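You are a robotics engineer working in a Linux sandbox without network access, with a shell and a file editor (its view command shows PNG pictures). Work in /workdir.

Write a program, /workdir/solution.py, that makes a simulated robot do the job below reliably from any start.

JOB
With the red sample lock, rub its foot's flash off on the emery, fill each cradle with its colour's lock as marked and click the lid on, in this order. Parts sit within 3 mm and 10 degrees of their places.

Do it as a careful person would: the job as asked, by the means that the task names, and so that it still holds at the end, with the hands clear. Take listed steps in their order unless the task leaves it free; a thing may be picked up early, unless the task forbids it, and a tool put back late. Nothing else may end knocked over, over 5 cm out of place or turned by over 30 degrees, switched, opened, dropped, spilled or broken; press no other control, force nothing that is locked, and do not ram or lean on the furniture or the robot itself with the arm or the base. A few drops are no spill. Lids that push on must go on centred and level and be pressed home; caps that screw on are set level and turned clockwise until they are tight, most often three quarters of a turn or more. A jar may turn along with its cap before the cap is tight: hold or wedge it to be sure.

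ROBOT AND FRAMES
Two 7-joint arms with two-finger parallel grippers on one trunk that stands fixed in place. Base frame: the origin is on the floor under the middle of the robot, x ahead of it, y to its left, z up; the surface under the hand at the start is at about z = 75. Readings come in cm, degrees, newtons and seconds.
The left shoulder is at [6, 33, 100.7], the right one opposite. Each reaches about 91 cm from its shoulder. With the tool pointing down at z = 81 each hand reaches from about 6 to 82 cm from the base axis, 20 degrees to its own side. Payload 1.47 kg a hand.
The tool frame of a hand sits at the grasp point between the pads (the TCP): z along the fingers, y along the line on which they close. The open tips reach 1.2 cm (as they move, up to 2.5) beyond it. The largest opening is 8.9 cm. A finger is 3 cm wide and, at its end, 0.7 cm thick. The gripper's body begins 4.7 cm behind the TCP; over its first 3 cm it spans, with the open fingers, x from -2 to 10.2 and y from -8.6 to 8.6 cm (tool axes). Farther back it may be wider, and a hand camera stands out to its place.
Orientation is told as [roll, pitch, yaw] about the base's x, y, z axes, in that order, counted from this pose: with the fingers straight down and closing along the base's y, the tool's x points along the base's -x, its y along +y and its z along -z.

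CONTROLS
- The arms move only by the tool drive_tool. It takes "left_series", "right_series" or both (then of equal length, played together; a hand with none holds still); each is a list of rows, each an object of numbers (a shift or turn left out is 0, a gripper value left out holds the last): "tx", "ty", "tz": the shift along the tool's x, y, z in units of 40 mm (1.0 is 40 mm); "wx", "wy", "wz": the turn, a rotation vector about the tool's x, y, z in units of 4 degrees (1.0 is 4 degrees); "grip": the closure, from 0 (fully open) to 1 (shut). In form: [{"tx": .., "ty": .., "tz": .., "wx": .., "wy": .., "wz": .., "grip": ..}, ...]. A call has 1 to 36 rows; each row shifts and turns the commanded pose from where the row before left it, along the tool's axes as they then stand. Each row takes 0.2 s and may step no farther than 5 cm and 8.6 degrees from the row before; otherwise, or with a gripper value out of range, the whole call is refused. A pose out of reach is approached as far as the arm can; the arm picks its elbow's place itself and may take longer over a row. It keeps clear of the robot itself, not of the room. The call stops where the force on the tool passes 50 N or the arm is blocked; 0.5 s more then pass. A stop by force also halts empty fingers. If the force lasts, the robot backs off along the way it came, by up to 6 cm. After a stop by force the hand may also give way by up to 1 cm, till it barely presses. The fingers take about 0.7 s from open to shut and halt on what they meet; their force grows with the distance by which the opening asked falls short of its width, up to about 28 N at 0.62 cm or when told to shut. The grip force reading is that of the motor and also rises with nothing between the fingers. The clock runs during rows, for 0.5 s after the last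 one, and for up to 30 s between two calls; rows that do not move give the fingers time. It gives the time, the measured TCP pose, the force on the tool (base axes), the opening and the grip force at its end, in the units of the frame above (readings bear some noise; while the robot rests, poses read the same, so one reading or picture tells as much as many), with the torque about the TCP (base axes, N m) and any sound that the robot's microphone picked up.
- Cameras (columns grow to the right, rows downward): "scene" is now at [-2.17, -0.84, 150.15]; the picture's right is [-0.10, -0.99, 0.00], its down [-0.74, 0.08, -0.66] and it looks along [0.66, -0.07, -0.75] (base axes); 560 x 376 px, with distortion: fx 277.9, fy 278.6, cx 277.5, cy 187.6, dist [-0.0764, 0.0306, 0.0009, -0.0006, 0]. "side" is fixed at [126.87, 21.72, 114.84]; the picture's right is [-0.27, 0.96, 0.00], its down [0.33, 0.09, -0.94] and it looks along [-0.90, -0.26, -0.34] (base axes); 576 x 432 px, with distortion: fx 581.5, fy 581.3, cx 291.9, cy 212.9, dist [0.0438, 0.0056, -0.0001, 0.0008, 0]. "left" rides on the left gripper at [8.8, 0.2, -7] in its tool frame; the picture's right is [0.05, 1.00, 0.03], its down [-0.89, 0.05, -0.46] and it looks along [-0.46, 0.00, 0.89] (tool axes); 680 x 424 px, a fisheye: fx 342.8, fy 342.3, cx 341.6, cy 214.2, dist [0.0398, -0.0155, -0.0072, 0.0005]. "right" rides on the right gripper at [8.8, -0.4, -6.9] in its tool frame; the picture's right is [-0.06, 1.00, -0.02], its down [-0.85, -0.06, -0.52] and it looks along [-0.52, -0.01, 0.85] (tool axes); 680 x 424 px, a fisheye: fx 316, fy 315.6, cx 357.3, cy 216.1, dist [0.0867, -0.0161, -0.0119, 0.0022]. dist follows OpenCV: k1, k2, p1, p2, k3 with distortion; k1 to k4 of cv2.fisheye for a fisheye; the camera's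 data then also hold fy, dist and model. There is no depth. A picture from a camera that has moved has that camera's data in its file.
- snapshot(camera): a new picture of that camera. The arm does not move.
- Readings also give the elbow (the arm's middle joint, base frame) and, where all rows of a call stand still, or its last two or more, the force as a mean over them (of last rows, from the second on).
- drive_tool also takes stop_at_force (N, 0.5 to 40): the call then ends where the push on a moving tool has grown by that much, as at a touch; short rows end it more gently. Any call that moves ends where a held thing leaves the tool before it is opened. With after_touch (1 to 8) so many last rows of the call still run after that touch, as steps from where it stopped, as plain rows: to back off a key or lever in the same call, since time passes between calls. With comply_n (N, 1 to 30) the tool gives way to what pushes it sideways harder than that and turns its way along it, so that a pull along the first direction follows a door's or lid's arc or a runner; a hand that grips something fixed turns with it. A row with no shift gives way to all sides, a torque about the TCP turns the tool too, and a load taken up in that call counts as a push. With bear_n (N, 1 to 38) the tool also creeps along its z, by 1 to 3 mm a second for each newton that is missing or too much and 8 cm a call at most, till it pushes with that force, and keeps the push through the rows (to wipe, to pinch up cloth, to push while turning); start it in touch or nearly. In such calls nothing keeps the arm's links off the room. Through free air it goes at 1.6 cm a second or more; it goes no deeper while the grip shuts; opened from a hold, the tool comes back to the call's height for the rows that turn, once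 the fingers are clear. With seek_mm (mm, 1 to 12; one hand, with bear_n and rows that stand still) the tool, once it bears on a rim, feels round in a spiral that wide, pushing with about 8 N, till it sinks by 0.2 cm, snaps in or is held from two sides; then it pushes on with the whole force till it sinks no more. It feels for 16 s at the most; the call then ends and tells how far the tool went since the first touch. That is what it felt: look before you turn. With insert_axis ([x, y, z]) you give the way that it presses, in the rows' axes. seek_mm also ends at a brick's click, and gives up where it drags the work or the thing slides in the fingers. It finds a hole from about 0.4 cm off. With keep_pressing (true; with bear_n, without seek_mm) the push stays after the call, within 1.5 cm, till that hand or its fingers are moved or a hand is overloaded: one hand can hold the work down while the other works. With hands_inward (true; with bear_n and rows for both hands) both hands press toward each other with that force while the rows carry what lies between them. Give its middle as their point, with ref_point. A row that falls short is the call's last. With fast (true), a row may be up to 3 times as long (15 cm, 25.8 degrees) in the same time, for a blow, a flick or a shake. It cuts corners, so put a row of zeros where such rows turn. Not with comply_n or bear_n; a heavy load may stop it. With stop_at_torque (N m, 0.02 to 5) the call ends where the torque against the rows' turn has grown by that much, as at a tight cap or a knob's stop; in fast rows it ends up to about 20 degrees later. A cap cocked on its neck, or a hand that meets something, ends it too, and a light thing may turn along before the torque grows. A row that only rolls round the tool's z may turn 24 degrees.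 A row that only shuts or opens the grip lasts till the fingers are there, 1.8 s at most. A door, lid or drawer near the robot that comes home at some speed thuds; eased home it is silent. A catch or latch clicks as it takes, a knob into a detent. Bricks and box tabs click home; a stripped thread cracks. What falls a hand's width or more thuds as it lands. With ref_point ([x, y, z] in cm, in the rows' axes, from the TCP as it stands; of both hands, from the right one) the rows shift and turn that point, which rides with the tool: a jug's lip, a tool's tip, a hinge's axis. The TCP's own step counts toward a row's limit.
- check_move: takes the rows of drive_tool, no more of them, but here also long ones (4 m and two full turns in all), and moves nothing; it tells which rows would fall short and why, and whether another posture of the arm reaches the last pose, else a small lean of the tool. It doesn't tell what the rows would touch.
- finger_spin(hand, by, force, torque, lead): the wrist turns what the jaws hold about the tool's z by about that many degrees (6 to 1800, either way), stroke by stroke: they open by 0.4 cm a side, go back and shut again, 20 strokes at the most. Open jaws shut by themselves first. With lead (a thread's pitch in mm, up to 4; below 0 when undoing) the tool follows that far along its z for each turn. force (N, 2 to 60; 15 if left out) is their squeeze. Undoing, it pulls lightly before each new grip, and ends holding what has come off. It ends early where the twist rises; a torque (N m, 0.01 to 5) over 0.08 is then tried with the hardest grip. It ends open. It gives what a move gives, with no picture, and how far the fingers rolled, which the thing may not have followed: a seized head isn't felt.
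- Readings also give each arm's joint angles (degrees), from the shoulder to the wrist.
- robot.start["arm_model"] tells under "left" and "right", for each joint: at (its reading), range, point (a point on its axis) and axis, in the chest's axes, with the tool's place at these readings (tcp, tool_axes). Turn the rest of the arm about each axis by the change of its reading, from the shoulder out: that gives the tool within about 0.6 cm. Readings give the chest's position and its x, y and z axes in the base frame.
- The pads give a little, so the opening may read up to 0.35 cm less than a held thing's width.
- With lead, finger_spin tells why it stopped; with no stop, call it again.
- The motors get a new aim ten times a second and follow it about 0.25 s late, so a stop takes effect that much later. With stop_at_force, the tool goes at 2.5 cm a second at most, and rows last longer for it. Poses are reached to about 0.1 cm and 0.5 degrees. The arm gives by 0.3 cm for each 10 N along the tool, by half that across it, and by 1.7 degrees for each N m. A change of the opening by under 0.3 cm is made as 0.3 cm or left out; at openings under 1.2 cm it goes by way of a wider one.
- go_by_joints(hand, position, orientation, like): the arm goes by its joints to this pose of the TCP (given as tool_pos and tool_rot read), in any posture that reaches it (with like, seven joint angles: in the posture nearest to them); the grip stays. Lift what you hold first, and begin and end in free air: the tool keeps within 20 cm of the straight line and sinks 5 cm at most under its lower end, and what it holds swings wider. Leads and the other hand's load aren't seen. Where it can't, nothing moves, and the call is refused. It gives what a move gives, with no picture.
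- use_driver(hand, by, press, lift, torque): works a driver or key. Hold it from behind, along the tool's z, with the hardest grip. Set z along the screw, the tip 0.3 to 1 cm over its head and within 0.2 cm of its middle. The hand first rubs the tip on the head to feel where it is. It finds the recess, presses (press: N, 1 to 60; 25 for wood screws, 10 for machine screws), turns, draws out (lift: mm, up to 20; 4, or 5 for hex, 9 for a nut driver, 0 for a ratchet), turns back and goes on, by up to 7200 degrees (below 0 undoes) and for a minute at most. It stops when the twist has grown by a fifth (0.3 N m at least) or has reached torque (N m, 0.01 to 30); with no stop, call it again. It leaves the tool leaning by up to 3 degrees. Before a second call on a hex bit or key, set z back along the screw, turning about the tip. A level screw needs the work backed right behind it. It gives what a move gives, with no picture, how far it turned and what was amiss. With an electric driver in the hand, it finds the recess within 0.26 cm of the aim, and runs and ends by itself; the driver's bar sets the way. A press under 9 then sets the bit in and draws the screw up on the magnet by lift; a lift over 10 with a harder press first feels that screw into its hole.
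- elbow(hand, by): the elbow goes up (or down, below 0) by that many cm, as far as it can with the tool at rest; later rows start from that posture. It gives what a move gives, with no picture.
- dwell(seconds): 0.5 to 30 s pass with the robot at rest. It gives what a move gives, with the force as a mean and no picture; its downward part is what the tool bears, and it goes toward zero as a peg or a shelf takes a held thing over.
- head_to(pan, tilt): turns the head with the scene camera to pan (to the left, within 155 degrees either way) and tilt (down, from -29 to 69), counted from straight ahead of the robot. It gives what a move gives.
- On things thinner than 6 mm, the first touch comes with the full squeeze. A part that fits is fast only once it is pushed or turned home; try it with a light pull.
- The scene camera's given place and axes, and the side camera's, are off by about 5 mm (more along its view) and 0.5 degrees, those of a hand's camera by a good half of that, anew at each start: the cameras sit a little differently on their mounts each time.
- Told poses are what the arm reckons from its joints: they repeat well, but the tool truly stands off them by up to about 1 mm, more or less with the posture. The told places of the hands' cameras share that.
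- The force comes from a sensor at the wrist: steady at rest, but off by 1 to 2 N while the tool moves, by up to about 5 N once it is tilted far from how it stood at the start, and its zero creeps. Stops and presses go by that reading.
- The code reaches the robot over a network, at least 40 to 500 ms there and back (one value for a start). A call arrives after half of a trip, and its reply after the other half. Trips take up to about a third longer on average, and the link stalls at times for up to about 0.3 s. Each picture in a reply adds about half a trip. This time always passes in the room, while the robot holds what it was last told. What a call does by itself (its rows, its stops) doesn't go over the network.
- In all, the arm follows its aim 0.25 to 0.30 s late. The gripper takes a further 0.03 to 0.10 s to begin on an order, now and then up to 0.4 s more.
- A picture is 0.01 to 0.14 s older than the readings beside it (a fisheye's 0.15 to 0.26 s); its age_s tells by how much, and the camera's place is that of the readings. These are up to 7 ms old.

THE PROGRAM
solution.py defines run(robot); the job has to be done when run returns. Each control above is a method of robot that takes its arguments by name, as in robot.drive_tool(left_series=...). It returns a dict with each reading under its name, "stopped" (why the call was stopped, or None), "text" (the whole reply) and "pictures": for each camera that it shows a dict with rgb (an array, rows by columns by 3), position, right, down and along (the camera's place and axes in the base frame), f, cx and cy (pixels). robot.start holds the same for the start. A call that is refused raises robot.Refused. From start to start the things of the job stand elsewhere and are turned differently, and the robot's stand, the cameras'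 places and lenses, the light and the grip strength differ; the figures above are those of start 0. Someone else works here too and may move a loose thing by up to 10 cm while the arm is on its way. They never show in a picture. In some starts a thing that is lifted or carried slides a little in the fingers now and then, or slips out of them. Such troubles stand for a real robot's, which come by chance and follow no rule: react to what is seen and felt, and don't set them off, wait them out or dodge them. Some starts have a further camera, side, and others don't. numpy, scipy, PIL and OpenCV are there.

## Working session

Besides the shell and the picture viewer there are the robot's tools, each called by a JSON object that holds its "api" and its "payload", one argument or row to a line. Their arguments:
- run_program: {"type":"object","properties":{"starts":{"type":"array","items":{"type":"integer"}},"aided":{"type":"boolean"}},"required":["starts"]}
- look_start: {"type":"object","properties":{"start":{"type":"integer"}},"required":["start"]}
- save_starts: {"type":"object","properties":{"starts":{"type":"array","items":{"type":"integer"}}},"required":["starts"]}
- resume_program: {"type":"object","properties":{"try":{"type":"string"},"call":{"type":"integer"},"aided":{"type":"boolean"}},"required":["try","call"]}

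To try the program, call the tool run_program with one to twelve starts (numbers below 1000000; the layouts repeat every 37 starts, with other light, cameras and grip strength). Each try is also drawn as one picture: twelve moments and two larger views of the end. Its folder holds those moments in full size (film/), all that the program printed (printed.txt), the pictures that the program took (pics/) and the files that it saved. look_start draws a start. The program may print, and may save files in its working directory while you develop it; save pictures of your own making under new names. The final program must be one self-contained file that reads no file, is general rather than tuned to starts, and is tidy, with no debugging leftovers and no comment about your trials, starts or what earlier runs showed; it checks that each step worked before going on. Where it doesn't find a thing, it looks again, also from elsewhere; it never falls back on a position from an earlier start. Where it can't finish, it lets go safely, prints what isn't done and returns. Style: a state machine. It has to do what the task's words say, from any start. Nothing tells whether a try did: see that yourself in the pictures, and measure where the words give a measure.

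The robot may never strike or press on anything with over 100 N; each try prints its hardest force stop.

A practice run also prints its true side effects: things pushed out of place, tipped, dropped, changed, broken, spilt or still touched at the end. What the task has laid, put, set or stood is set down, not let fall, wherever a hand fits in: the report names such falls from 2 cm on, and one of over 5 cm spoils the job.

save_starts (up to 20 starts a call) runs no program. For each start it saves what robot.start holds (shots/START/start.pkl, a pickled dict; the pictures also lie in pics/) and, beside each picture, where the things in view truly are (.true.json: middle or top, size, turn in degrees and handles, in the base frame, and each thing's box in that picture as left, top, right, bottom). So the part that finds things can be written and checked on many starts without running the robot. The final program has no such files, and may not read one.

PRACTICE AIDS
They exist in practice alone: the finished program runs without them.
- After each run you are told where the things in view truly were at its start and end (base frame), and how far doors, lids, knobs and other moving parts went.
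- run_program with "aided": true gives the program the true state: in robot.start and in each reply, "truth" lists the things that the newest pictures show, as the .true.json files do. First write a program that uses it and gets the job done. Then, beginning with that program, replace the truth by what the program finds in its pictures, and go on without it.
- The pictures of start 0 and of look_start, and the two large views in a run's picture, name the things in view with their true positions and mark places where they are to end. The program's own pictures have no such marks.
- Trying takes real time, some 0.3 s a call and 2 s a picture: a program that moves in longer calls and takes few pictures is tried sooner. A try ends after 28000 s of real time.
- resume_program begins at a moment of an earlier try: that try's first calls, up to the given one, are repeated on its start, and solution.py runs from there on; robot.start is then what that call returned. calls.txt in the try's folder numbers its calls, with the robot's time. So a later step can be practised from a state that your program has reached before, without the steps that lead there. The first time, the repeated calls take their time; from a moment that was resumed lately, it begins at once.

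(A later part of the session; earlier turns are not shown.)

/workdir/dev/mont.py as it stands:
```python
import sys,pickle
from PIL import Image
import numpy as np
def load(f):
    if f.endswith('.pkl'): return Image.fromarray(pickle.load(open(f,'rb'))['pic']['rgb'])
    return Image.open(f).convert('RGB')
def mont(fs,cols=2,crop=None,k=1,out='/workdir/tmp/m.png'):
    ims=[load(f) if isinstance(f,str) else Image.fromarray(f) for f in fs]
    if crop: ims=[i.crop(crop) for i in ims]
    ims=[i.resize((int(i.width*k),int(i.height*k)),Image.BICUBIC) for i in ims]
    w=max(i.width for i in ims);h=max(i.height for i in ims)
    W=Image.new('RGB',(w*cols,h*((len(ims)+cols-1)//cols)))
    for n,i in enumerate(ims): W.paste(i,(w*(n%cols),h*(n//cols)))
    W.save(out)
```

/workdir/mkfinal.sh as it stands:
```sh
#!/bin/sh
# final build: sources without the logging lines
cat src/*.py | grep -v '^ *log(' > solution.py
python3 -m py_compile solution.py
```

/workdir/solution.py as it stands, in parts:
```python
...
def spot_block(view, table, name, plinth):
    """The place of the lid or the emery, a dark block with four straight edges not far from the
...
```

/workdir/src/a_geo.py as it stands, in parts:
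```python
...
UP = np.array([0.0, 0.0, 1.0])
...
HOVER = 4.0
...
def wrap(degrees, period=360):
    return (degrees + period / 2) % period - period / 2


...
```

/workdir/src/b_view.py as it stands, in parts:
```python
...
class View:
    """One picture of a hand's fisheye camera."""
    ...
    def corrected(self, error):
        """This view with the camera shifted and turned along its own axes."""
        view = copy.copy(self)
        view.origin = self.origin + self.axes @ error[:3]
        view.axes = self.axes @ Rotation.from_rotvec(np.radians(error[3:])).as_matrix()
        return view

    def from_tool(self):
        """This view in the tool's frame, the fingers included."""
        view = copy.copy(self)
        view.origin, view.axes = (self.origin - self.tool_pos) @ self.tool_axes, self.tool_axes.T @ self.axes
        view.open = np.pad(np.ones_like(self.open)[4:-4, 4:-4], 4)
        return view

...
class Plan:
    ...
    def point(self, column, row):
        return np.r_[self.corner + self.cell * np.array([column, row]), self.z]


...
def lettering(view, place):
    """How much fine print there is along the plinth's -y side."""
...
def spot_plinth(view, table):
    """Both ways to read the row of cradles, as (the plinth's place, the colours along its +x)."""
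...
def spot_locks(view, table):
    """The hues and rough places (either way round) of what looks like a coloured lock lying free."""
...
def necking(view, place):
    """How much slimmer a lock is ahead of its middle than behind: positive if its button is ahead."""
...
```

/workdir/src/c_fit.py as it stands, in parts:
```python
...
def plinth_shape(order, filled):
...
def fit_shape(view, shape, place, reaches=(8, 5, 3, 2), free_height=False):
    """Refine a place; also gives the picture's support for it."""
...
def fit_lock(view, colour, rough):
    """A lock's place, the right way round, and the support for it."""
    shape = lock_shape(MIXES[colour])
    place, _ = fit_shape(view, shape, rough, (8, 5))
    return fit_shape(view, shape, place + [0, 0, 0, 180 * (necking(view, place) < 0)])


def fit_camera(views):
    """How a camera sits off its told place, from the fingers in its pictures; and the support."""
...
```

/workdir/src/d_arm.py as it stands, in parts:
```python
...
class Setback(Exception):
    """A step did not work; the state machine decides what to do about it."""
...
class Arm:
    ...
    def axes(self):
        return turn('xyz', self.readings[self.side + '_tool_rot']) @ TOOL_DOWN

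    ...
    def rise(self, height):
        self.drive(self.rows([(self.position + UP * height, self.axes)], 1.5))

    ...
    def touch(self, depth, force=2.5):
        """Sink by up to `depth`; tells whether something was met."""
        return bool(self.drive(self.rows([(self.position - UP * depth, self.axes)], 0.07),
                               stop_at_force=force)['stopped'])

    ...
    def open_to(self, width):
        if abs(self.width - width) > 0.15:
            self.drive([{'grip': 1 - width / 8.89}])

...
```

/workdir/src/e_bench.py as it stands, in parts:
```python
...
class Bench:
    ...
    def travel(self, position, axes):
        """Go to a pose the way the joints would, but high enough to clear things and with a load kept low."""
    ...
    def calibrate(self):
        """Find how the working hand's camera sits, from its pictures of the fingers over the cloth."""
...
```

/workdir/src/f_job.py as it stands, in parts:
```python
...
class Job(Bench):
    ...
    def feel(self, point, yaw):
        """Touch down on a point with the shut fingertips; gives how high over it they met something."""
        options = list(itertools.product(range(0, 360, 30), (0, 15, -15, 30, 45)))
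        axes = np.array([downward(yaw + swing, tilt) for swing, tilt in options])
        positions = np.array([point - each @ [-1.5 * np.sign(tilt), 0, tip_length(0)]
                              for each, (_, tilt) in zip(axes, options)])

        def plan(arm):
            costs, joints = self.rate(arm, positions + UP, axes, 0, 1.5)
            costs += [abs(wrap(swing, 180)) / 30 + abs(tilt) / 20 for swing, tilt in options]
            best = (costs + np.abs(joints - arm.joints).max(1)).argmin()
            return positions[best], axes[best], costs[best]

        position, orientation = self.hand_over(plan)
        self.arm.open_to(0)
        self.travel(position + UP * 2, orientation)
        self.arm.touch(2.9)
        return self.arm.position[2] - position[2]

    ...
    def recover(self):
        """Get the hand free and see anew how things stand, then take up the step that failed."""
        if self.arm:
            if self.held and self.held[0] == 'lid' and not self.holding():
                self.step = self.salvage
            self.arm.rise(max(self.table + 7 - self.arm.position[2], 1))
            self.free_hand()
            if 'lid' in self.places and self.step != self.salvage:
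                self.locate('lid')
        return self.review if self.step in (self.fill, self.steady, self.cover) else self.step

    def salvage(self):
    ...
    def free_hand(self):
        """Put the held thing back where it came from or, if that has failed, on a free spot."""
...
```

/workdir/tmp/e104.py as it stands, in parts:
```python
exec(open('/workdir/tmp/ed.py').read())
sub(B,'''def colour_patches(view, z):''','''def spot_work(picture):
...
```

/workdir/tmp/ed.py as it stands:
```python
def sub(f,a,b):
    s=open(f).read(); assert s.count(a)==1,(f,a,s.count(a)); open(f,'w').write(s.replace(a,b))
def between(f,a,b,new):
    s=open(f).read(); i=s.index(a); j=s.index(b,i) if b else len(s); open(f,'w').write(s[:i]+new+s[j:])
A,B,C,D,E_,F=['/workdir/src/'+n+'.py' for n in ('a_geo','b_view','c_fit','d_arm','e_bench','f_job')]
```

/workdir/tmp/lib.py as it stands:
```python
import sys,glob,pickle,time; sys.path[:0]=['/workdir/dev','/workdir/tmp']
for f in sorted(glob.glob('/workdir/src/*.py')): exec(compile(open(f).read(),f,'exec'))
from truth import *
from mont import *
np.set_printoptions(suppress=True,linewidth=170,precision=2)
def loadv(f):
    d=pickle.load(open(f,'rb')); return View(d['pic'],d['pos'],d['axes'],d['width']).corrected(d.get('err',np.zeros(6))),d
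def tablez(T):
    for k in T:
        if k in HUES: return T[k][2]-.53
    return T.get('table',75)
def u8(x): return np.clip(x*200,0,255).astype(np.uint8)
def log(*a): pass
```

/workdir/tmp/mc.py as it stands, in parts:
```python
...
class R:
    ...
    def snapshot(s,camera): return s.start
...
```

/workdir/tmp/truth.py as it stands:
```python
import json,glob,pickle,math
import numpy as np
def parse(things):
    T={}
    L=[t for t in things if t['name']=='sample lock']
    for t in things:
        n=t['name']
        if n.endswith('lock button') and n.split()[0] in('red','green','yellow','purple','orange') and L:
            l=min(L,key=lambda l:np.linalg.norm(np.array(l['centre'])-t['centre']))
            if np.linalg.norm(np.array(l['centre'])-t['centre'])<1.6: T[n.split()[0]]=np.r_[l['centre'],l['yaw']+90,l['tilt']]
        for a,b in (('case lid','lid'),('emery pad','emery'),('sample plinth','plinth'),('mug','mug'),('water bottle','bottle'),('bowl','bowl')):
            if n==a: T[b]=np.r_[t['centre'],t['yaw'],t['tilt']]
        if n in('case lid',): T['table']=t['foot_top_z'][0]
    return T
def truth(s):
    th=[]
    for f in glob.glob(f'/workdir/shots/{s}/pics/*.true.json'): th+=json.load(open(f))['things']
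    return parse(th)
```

```bash
cd /workdir && cat runs/057_start199/pics/011_left.json; echo; cat > tmp/s199.py <<'EOF'
exec(open('/workdir/tmp/lib.py').read())
import json
from PIL import Image
d0=pickle.load(open(sorted(glob.glob('runs/058_start199/000*.pkl'))[0],'rb'))
cam=View(d0['pic'],d0['pos'],d0['axes'],d0['width']).from_tool()
def lp(n,w=1.9):
    f=f'runs/057_start199/pics/{n:03d}_left.png'
    p=json.load(open(f[:-4]+'.json')); p['rgb']=np.array(Image.open(f).convert('RGB'))
    ax=Rotation.from_matrix(np.array([p['right'],p['down'],p['along']]).T).as_matrix()@cam.axes.T
    return View(p,np.array(p['position'])-ax@cam.origin,ax,w)
if __name__=='__main__':
  print(d0['width'])
  for w in (1.85,1.9,1.95): print(w,fit_camera([lp(11,w),lp(14,8.89)]))
  err,_=fit_camera([lp(11),lp(14,8.89)])
  v=lp(25).corrected(err)
  for pl,o in spot_plinth(v,75): print(pl,o,lettering(v,pl),fit_shape(v,plinth_shape(o,[]),pl,(14,8,5,3,2),True))
  for z in (75.88,):
    for n in (50,55,60):
        v=lp(n).corrected(err)
        for h,p in spot_locks(v,z):
            if abs(wrap(h))<12: r=fit_lock(v,'red',p); print(n,r,necking(v,r[0]))
EOF
python3 tmp/s199.py; for n in 038 047 050 055 060; do python3 -c "
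import json; print(json.load(open('/workdir/runs/057_start199/pics/${n}_left.json'))['position'])"; done; python3 -c "
import pickle,glob
for f in sorted(glob.glob('/workdir/runs/058_start199/*.pkl'))[8:12]: print(f,pickle.load(open(f,'rb'))['pic']['position'])"
```

```text
{"position": [61.33, -12.48, 91.29], "right": [-0.3508, -0.9363, -0.0196], "down": [-0.9159, 0.3387, 0.2154], "along": [-0.195, 0.0935, -0.9764], "f": 319.1, "cx": 341.4, "cy": 210.5, "fy": 318.6, "dist": [0.0728, -0.0185, -0.0099, 0.0014], "model": "fisheye", "age_s": 0.228}
1.89
1.85 (array([ 0.12,  0.14, -0.23,  0.03, -0.  , -0.09]), np.float64(0.7304237709470297))
1.9 (array([ 0.11,  0.14, -0.25,  0.06,  0.01, -0.1 ]), np.float64(0.7759138633610595))
1.95 (array([ 0.11,  0.15, -0.26,  0.08, -0.01, -0.08]), np.float64(0.6161033883238642))
[ 70.94 -14.34  75.    33.52] ['orange', 'purple', 'red', 'yellow', 'green'] 0.0067794025 (array([ 70.97, -14.44,  76.15,  33.72]), np.float64(0.7850996556191806))
[  70.27  -13.34   75.   -146.48] ['green', 'yellow', 'red', 'purple', 'orange'] 0.032708853 (array([  70.3 ,  -13.44,   76.15, -146.28]), np.float64(0.7818274246432232))
50 (array([70.56,  6.65, 75.88, 36.91]), np.float64(0.6681665521005857)) 0.2183708
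55 (array([70.54,  6.68, 75.88, 36.99]), np.float64(0.46475113140122304)) 0.23980492
60 (array([70.51,  6.67, 75.88, 36.49]), np.float64(0.7008876545152618)) 0.023682117
[65.3, -13.05, 103.91]
[82.8, 4.62, 99.24]
[72.25, 8.22, 90.62]
[70.87, 6.71, 93.69]
[61.75, 0.72, 88.91]
/workdir/runs/058_start199/008_wide_looks-find_locks.pkl [ 65.46 -12.92 103.71]
/workdir/runs/058_start199/009_locate-rub.pkl [83.06  4.71 97.54]
/workdir/runs/058_start199/010_locate-take.pkl [72.29  8.33 89.13]
/workdir/runs/058_start199/011_take-rub.pkl [61.7   0.84 87.34]
```

```bash
cd /workdir && cat > /tmp/probe.py <<'EOF'
def run(robot):
    print(robot.start['text'][:700])
    print(robot.snapshot(camera='left')['pictures'].keys())
    r=robot.snapshot(camera='scene')
    print([t for t in r['truth'] if t['name']=='case lid'])
EOF
cp /tmp/probe.py solution.py; python3 - <<'EOF'
__name__='x'
exec(open('/workdir/tmp/s199.py').read())
for n in (18,38,65): print(n,spot_block(lp(n),75.9,'lid',np.r_[70,-13,76,0]))
EOF
```

```text
18 (array([ 53.35, -33.05,  75.9 ,  72.  ]), 0.932928204536438)
38 (array([ 53.51, -33.03,  75.9 ,  72.  ]), 0.9478207230567932)
65 (array([ 54.52, -29.75,  75.9 ,  72.  ]), 0.9239743947982788)
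```

{"api": "resume_program", "payload": {
  "try": "057_start199",
  "call": 33,
  "aided": true
}}

```text
start 199: the program ran to its end; ended at 79 s after 2 calls; force stops 0; side effects: none; picture: runs/059_start199/film.png
truly, at the start (base frame, cm): sample lock middle [70.2, 6.5, 76.4], turned -53.0 degrees; sample lock middle [64.8, -4.7, 76.4], turned -122.0 degrees; sample lock middle [56.8, -10.9, 76.4], turned 117.0 degrees; sample lock middle [68.1, 0.7, 76.4], turned -168.0 degrees; sample lock middle [60.0, -7.0, 76.4], turned -40.0 degrees; case lid middle [53.2, -33.4, 77.2], turned 72.0 degrees; yellow lock button middle [55.8, -11.5, 76.4], slid to -0.0 (shut 0.0, open 0.4); orange lock button middle [60.8, -6.1, 76.4], slid to -0.0 (shut 0.0, open 0.4); purple lock button middle [68.3, -0.4, 76.4], slid to -0.0 (shut 0.0, open 0.4); red lock button middle [71.1, 7.2, 76.4], slid to -0.0 (shut 0.0, open 0.4); green lock button middle [65.7, -5.4, 76.4], slid to -0.0 (shut 0.0, open 0.4); sample plinth middle [70.2, -13.4, 76.8], turned -146.0 degrees; mug middle [48.6, -54.3, 80.4], turned -149.0 degrees; cord lock button middle [74.0, -28.8, 76.4], slid to -0.0 (shut 0.0, open 0.4); lid middle [56.6, -60.6, 96.8], turned 64.0 degrees; bowl middle [64.6, -48.3, 78.2], turned 88.0 degrees
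truly, at the end (base frame, cm): sample lock middle [70.2, 6.5, 76.4], turned -53.0 degrees; sample lock middle [64.8, -4.7, 76.4], turned -122.0 degrees; sample lock middle [56.8, -10.9, 76.4], turned 117.0 degrees; sample lock middle [68.1, 0.7, 76.4], turned -168.0 degrees; sample lock middle [60.0, -7.0, 76.4], turned -40.0 degrees; case lid middle [54.4, -29.7, 77.2], turned 71.0 degrees; yellow lock button middle [55.8, -11.5, 76.4], slid to -0.0 (shut 0.0, open 0.4); orange lock button middle [60.8, -6.1, 76.4], slid to -0.0 (shut 0.0, open 0.4); sample plinth middle [70.2, -13.4, 76.8], turned -146.0 degrees; green lock button middle [65.7, -5.4, 76.4], slid to -0.0 (shut 0.0, open 0.4); cord lock button middle [74.0, -28.8, 76.4], slid to -0.0 (shut 0.0, open 0.4); cord lock middle [75.1, -28.9, 76.4], turned -5.0 degrees; blocked cord lock middle [77.9, -26.9, 76.4], turned 104.0 degrees; purple lock button middle [68.3, -0.4, 76.4], slid to -0.0 (shut 0.0, open 0.4); cord lock button middle [79.0, -26.6, 76.4], slid to -0.0 (shut 0.0, open 0.4); cord lock button middle [80.2, -24.2, 76.4], slid to -0.0 (shut 0.0, open 0.4)
truly, parts that move: yellow lock button slides from 0 (shut) to 4 (open) mm: -0 at the start, -0 to -0 on the way, -0 at the end; orange lock button slides from 0 (shut) to 4 (open) mm: -0 at the start, -0 to -0 on the way, -0 at the end; purple lock button slides from 0 (shut) to 4 (open) mm: -0 at the start, -0 to -0 on the way, -0 at the end; red lock button slides from 0 (shut) to 4 (open) mm: -0 at the start, -0 to -0 on the way, -0 at the end; green lock button slides from 0 (shut) to 4 (open) mm: -0 at the start, -0 to -0 on the way, -0 at the end; cord lock button slides from 0 (shut) to 4 (open) mm: -0 at the start, -0 to -0 on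 the way, -0 at the end
time_s: 77.6
left_tool_pos: [55.25, -20.55, 84.27]
left_tool_rot: [-0.1, 15.5, -179.8]
left_wrist_force: [0.2, -0.1, -0.2]
left_moment: [0.0, 0.03, -0.01]
left_width: 0.0
left_grip_force: 21.2
left_joint angles: [46.5, 53.7, 7.4, 60.4, -21.3, 58.0, 60.8]
left_elbow: [23.89, 13.18, 113.79]
right_tool_pos: [30.0, -45.01, 106.98]
right_tool_rot: [-0.1, 0.0, -110.0]
right_wrist_force: [0.2, 0.0, 0.0]
right_moment: [0.0, 0.02, -0.01]
right_width: 8.88
right_grip_force: 0.0
right_joint angles: [-26.9, -41.3, 0.2, 135.1, 0.1, 86.3, -96.7]
right_elbow: [-7.7, -26.0, 126.19]
left joints allow a turn about the tool's z of: [250.0, -130.0]
chest position: [-0.01, 0.01, 100.7]
chest axes: [[1.0, 0.0, 0.
dict_keys(['left'])
[{'name': 'case lid', 'centre': [54.4, -29.7, 77.2], 'size': [16.0, 5.4, 2.7], 'yaw': 71.0, 'tilt': 0, 'foot_top_z': [75.8, 78.5]}]
```

```bash
cd /workdir && ./mkfinal.sh; ls runs | tail -1; ls runs/059*/pics
```

```text
059_start199
045_left.json
045_left.png
047_scene.json
047_scene.png
```

```bash
cd /workdir && grep -h " table " runs/0[3-5]*/log.txt | awk '{print $4}' | sort -n | tr '\n' ' '; echo; grep -h " calib " runs/0[3-5]*/log.txt | awk '{print $NF}' | sort -n | head -30 | tr '\n' ' '; echo; grep -h "MOVED" runs/0[2-5]*/log.txt | awk '{print $3}' | sort | uniq -c; sed -n '/def survey/,/return self.rub/p' src/f_job.py
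```

```text
-0.24 -0.22 -0.22 -0.22 -0.21 -0.21 -0.21 -0.20 -0.20 -0.20 -0.19 -0.19 -0.19 -0.18 -0.18 -0.18 -0.17 -0.17 -0.17 -0.16 -0.16 -0.16 -0.16 -0.16 -0.15 -0.15 -0.15 -0.15 -0.15 -0.15 -0.14 -0.14 -0.14 -0.14 -0.14 -0.14 -0.14 -0.14 -0.14 -0.14 -0.13 -0.13 -0.13 -0.13 -0.13 -0.13 -0.13 -0.13 -0.12 -0.12 -0.12 -0.12 -0.12 -0.12 -0.11 -0.11 -0.11 -0.11 -0.11 -0.11 -0.10 -0.10 -0.10 -0.10 -0.09 -0.09 -0.09 -0.09 -0.09 -0.09 -0.09 -0.09 -0.08 -0.08 -0.07 -0.07 -0.07 -0.07 -0.06 -0.06 -0.06 -0.05 -0.05 -0.04 -0.04 -0.04 -0.03 -0.03 -0.03 -0.03 -0.03 -0.02 -0.00 0.01 
0.31 0.31 0.33 0.34 0.35 0.36 0.37 0.38 0.39 0.42 0.43 0.44 0.44 0.44 0.44 0.44 0.45 0.46 0.48 0.51 0.52 0.54 0.54 0.56 0.58 0.58 0.58 0.58 0.59 0.61 
     10 bowl
     30 green
     31 lid
      1 mug
     18 orange
      2 plinth
     45 purple
     44 red
     25 yellow
    def survey(self):
        self.use(self.arms['left' if self.centre[1] > -18 else 'right'])
        self.read_plinth()
        self.centre = self.places['plinth'][:3] * NEAR_SIDE
        self.find_locks()
        for name in ('lid', 'emery'):
            if name not in self.places:
                self.locate(name)
        self.worktop = np.vstack([footprint(name, place) for name, place in self.places.items()])
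        for place in self.free_places('red')[:1]:
            self.table += self.feel(place[:3], 0)
            log('table', self.table, self.table - place[2])
            self.arm.rise(HOVER)
        for place in self.places.values():
            place[2] = self.table
        return self.rub
```

```bash
cd /workdir && grep -E "MOVED (bowl|mug|plinth)" runs/0[2-5]*/log.txt | cut -c6-150; python3 - <<'EOF'
exec(open('/workdir/tmp/ed.py').read())
sub(F,'''            self.table += self.feel(place[:3], 0)
            log('table', self.table, self.table - place[2])
            self.arm.rise(HOVER)
''','''            height = self.feel(place[:3], 0)
            log('table', self.table, height)
            self.arm.rise(HOVER)
            if abs(height) > 0.45 + 0.1 * self.setbacks:
                raise Setback('what the fingers met is not the table')
            self.table += height
''')
sub(F,'''        self.arm.open_to(0)
        self.travel(position + UP * 2, orientation)
        self.arm.touch(2.9)
''','''        gap = max(2, self.table + HOVER - point[2])
        self.arm.open_to(0)
        self.travel(position + UP * gap, orientation)
        self.arm.touch(gap + 0.9)
''')
sub(F,'''            self.free_hand()
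            if 'lid' in self.places and''','''            self.free_hand()
            if self.setbacks == 3:
                self.arm.calibrated = False
                self.calibrate()
            if 'lid' in self.places and''')
EOF
grep -E "MOVED lid" runs/0[2-5]*/log.txt | cut -c6-150
```

```text
020_start5/log.txt:#66 MOVED plinth [46.90 40.10 75.70 -94.00 0.00] [47.20 40.10 75.70 -94.00 0.00]
020_start7/log.txt:#55 MOVED plinth [49.10 38.40 76.40 -133.00 0.00] [49.50 38.70 76.40 -133.00 0.00]
027_start15/log.txt:#9 MOVED mug [60.50 1.50 79.70 -86.00 0.00] [64.20 -5.10 79.50 -67.00 42.00]
027_start15/log.txt:#9 MOVED bowl [70.10 15.70 77.20 68.00 0.00] [88.30 13.50 77.20 94.00 0.00]
027_start15/log.txt:#10 MOVED bowl [88.30 13.50 77.20 94.00 0.00] [70.10 15.70 77.20 68.00 0.00]
027_start15/log.txt:#11 MOVED bowl [70.10 15.70 77.20 68.00 0.00] [88.30 13.50 77.20 94.00 0.00]
027_start15/log.txt:#13 MOVED bowl [88.30 13.50 77.20 94.00 0.00] [70.10 15.70 77.20 68.00 0.00]
027_start15/log.txt:#19 MOVED bowl [70.10 15.70 77.20 68.00 0.00] [88.30 13.50 77.20 94.00 0.00]
027_start15/log.txt:#20 MOVED bowl [88.30 13.50 77.20 94.00 0.00] [70.10 15.70 77.20 68.00 0.00]
035_start61/log.txt:#4 MOVED bowl [60.20 -45.50 77.80 31.00 0.00] [69.70 -63.70 77.80 74.00 0.00]
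035_start61/log.txt:#5 MOVED bowl [69.70 -63.70 77.80 74.00 0.00] [60.20 -45.50 77.80 31.00 0.00]
035_start61/log.txt:#7 MOVED bowl [60.20 -45.50 77.80 31.00 0.00] [69.70 -63.70 77.80 74.00 0.00]
035_start61/log.txt:#8 MOVED bowl [69.70 -63.70 77.80 74.00 0.00] [60.20 -45.50 77.80 31.00 0.00]
020_start5/log.txt:#67 MOVED lid [47.30 40.70 76.70 86.00 2.00] [46.90 14.70 76.10 -56.00 0.00]
030_start43/log.txt:#12 MOVED lid [52.60 5.60 75.70 49.00 0.00] [60.60 6.30 75.70 51.00 0.00]
031_start39/log.txt:#9 MOVED lid [59.00 -22.10 77.20 104.00 0.00] [63.70 -19.50 77.20 43.00 0.00]
031_start39/log.txt:#14 MOVED lid [63.70 -19.50 77.20 43.00 0.00] [63.60 -25.70 77.20 39.00 0.00]
031_start39/log.txt:#22 MOVED lid [63.60 -25.70 77.20 39.00 0.00] [66.90 -21.00 77.20 36.00 0.00]
032_start49/log.txt:#44 MOVED lid [48.90 -9.80 75.70 140.00 0.00] [63.40 -5.70 77.00 -112.00 26.00]
032_start49/log.txt:#48 MOVED lid [63.40 -5.70 77.00 -112.00 26.00] [62.90 -5.70 76.90 -116.00 29.00]
032_start49/log.txt:#56 MOVED lid [62.70 -5.70 76.90 -116.00 28.00] [62.30 -5.50 76.90 -116.00 29.00]
032_start49/log.txt:#60 MOVED lid [62.30 -5.50 76.90 -116.00 29.00] [61.80 -5.40 76.80 -116.00 26.00]
032_start53/log.txt:#35 MOVED lid [57.50 12.90 76.80 129.00 0.00] [61.30 23.10 78.10 -58.00 9.00]
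032_start53/log.txt:#39 MOVED lid [61.30 23.10 78.10 -58.00 9.00] [57.40 12.90 76.80 -50.00 0.00]
032_start53/log.txt:#43 MOVED lid [57.40 12.90 76.80 -50.00 0.00] [57.70 28.40 78.10 109.00 26.00]
032_start53/log.txt:#47 MOVED lid [57.60 28.40 78.10 109.00 26.00] [57.50 28.10 77.90 107.00 29.00]
032_start57/log.txt:#46 MOVED lid [50.70 -16.40 77.00 -23.00 0.00] [67.10 -5.70 77.50 -71.00 10.00]
032_start57/log.txt:#50 MOVED lid [67.10 -5.70 77.50 -71.00 10.00] [63.90 -7.00 77.00 -70.00 0.00]
032_start57/log.txt:#62 MOVED lid [63.90 -7.00 77.00 -70.00 0.00] [74.00 1.70 78.10 -86.00 29.00]
032_start57/log.txt:#66 MOVED lid [74.00 1.70 78.10 -86.00 29.00] [75.20 1.40 78.20 -92.00 32.00]
032_start57/log.txt:#70 MOVED lid [75.20 1.40 78.20 -92.00 32.00] [77.60 1.20 78.30 -89.00 90.00]
033_start49/log.txt:#40 MOVED lid [48.80 -9.60 75.70 140.00 0.00] [49.00 -9.80 75.70 140.00 0.00]
033_start49/log.txt:#44 MOVED lid [49.00 -9.80 75.70 140.00 0.00] [61.90 -5.80 76.90 -115.00 29.00]
033_start49/log.txt:#48 MOVED lid [61.90 -5.80 76.90 -115.00 29.00] [49.00 -9.80 75.70 -40.00 0.00]
033_start53/log.txt:#34 MOVED lid [57.50 12.90 76.80 129.00 0.00] [60.90 26.00 78.10 -64.00 9.00]
033_start53/log.txt:#38 MOVED lid [60.90 26.00 78.10 -64.00 9.00] [57.70 12.60 76.80 -52.00 0.00]
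033_start57/log.txt:#49 MOVED lid [50.70 -16.50 77.00 -23.00 0.00] [69.40 -4.00 78.10 -64.00 27.00]
033_start57/log.txt:#53 MOVED lid [69.40 -4.00 78.10 -64.00 27.00] [50.80 -16.50 77.00 -22.00 0.00]
033_start57/log.txt:#69 MOVED lid [50.80 -16.50 77.00 -22.00 0.00] [42.00 -17.60 77.00 -20.00 0.00]
033_start57/log.txt:#78 MOVED lid [42.00 -17.60 77.00 -20.00 0.00] [74.10 1.00 78.10 -90.00 29.00]
033_start57/log.txt:#90 MOVED lid [74.10 1.00 78.10 -90.00 29.00] [74.80 0.20 78.10 -96.00 29.00]
044_start81/log.txt:#44 MOVED lid [44.40 10.80 76.80 -63.00 0.00] [49.40 27.10 76.80 2.00 0.00]
047_start39/log.txt:#57 MOVED lid [62.80 -20.00 77.20 49.00 0.00] [57.30 -17.90 77.20 53.00 0.00]
047_start81/log.txt:#45 MOVED lid [44.40 10.80 76.80 -63.00 0.00] [49.20 24.60 76.80 -8.00 0.00]
```

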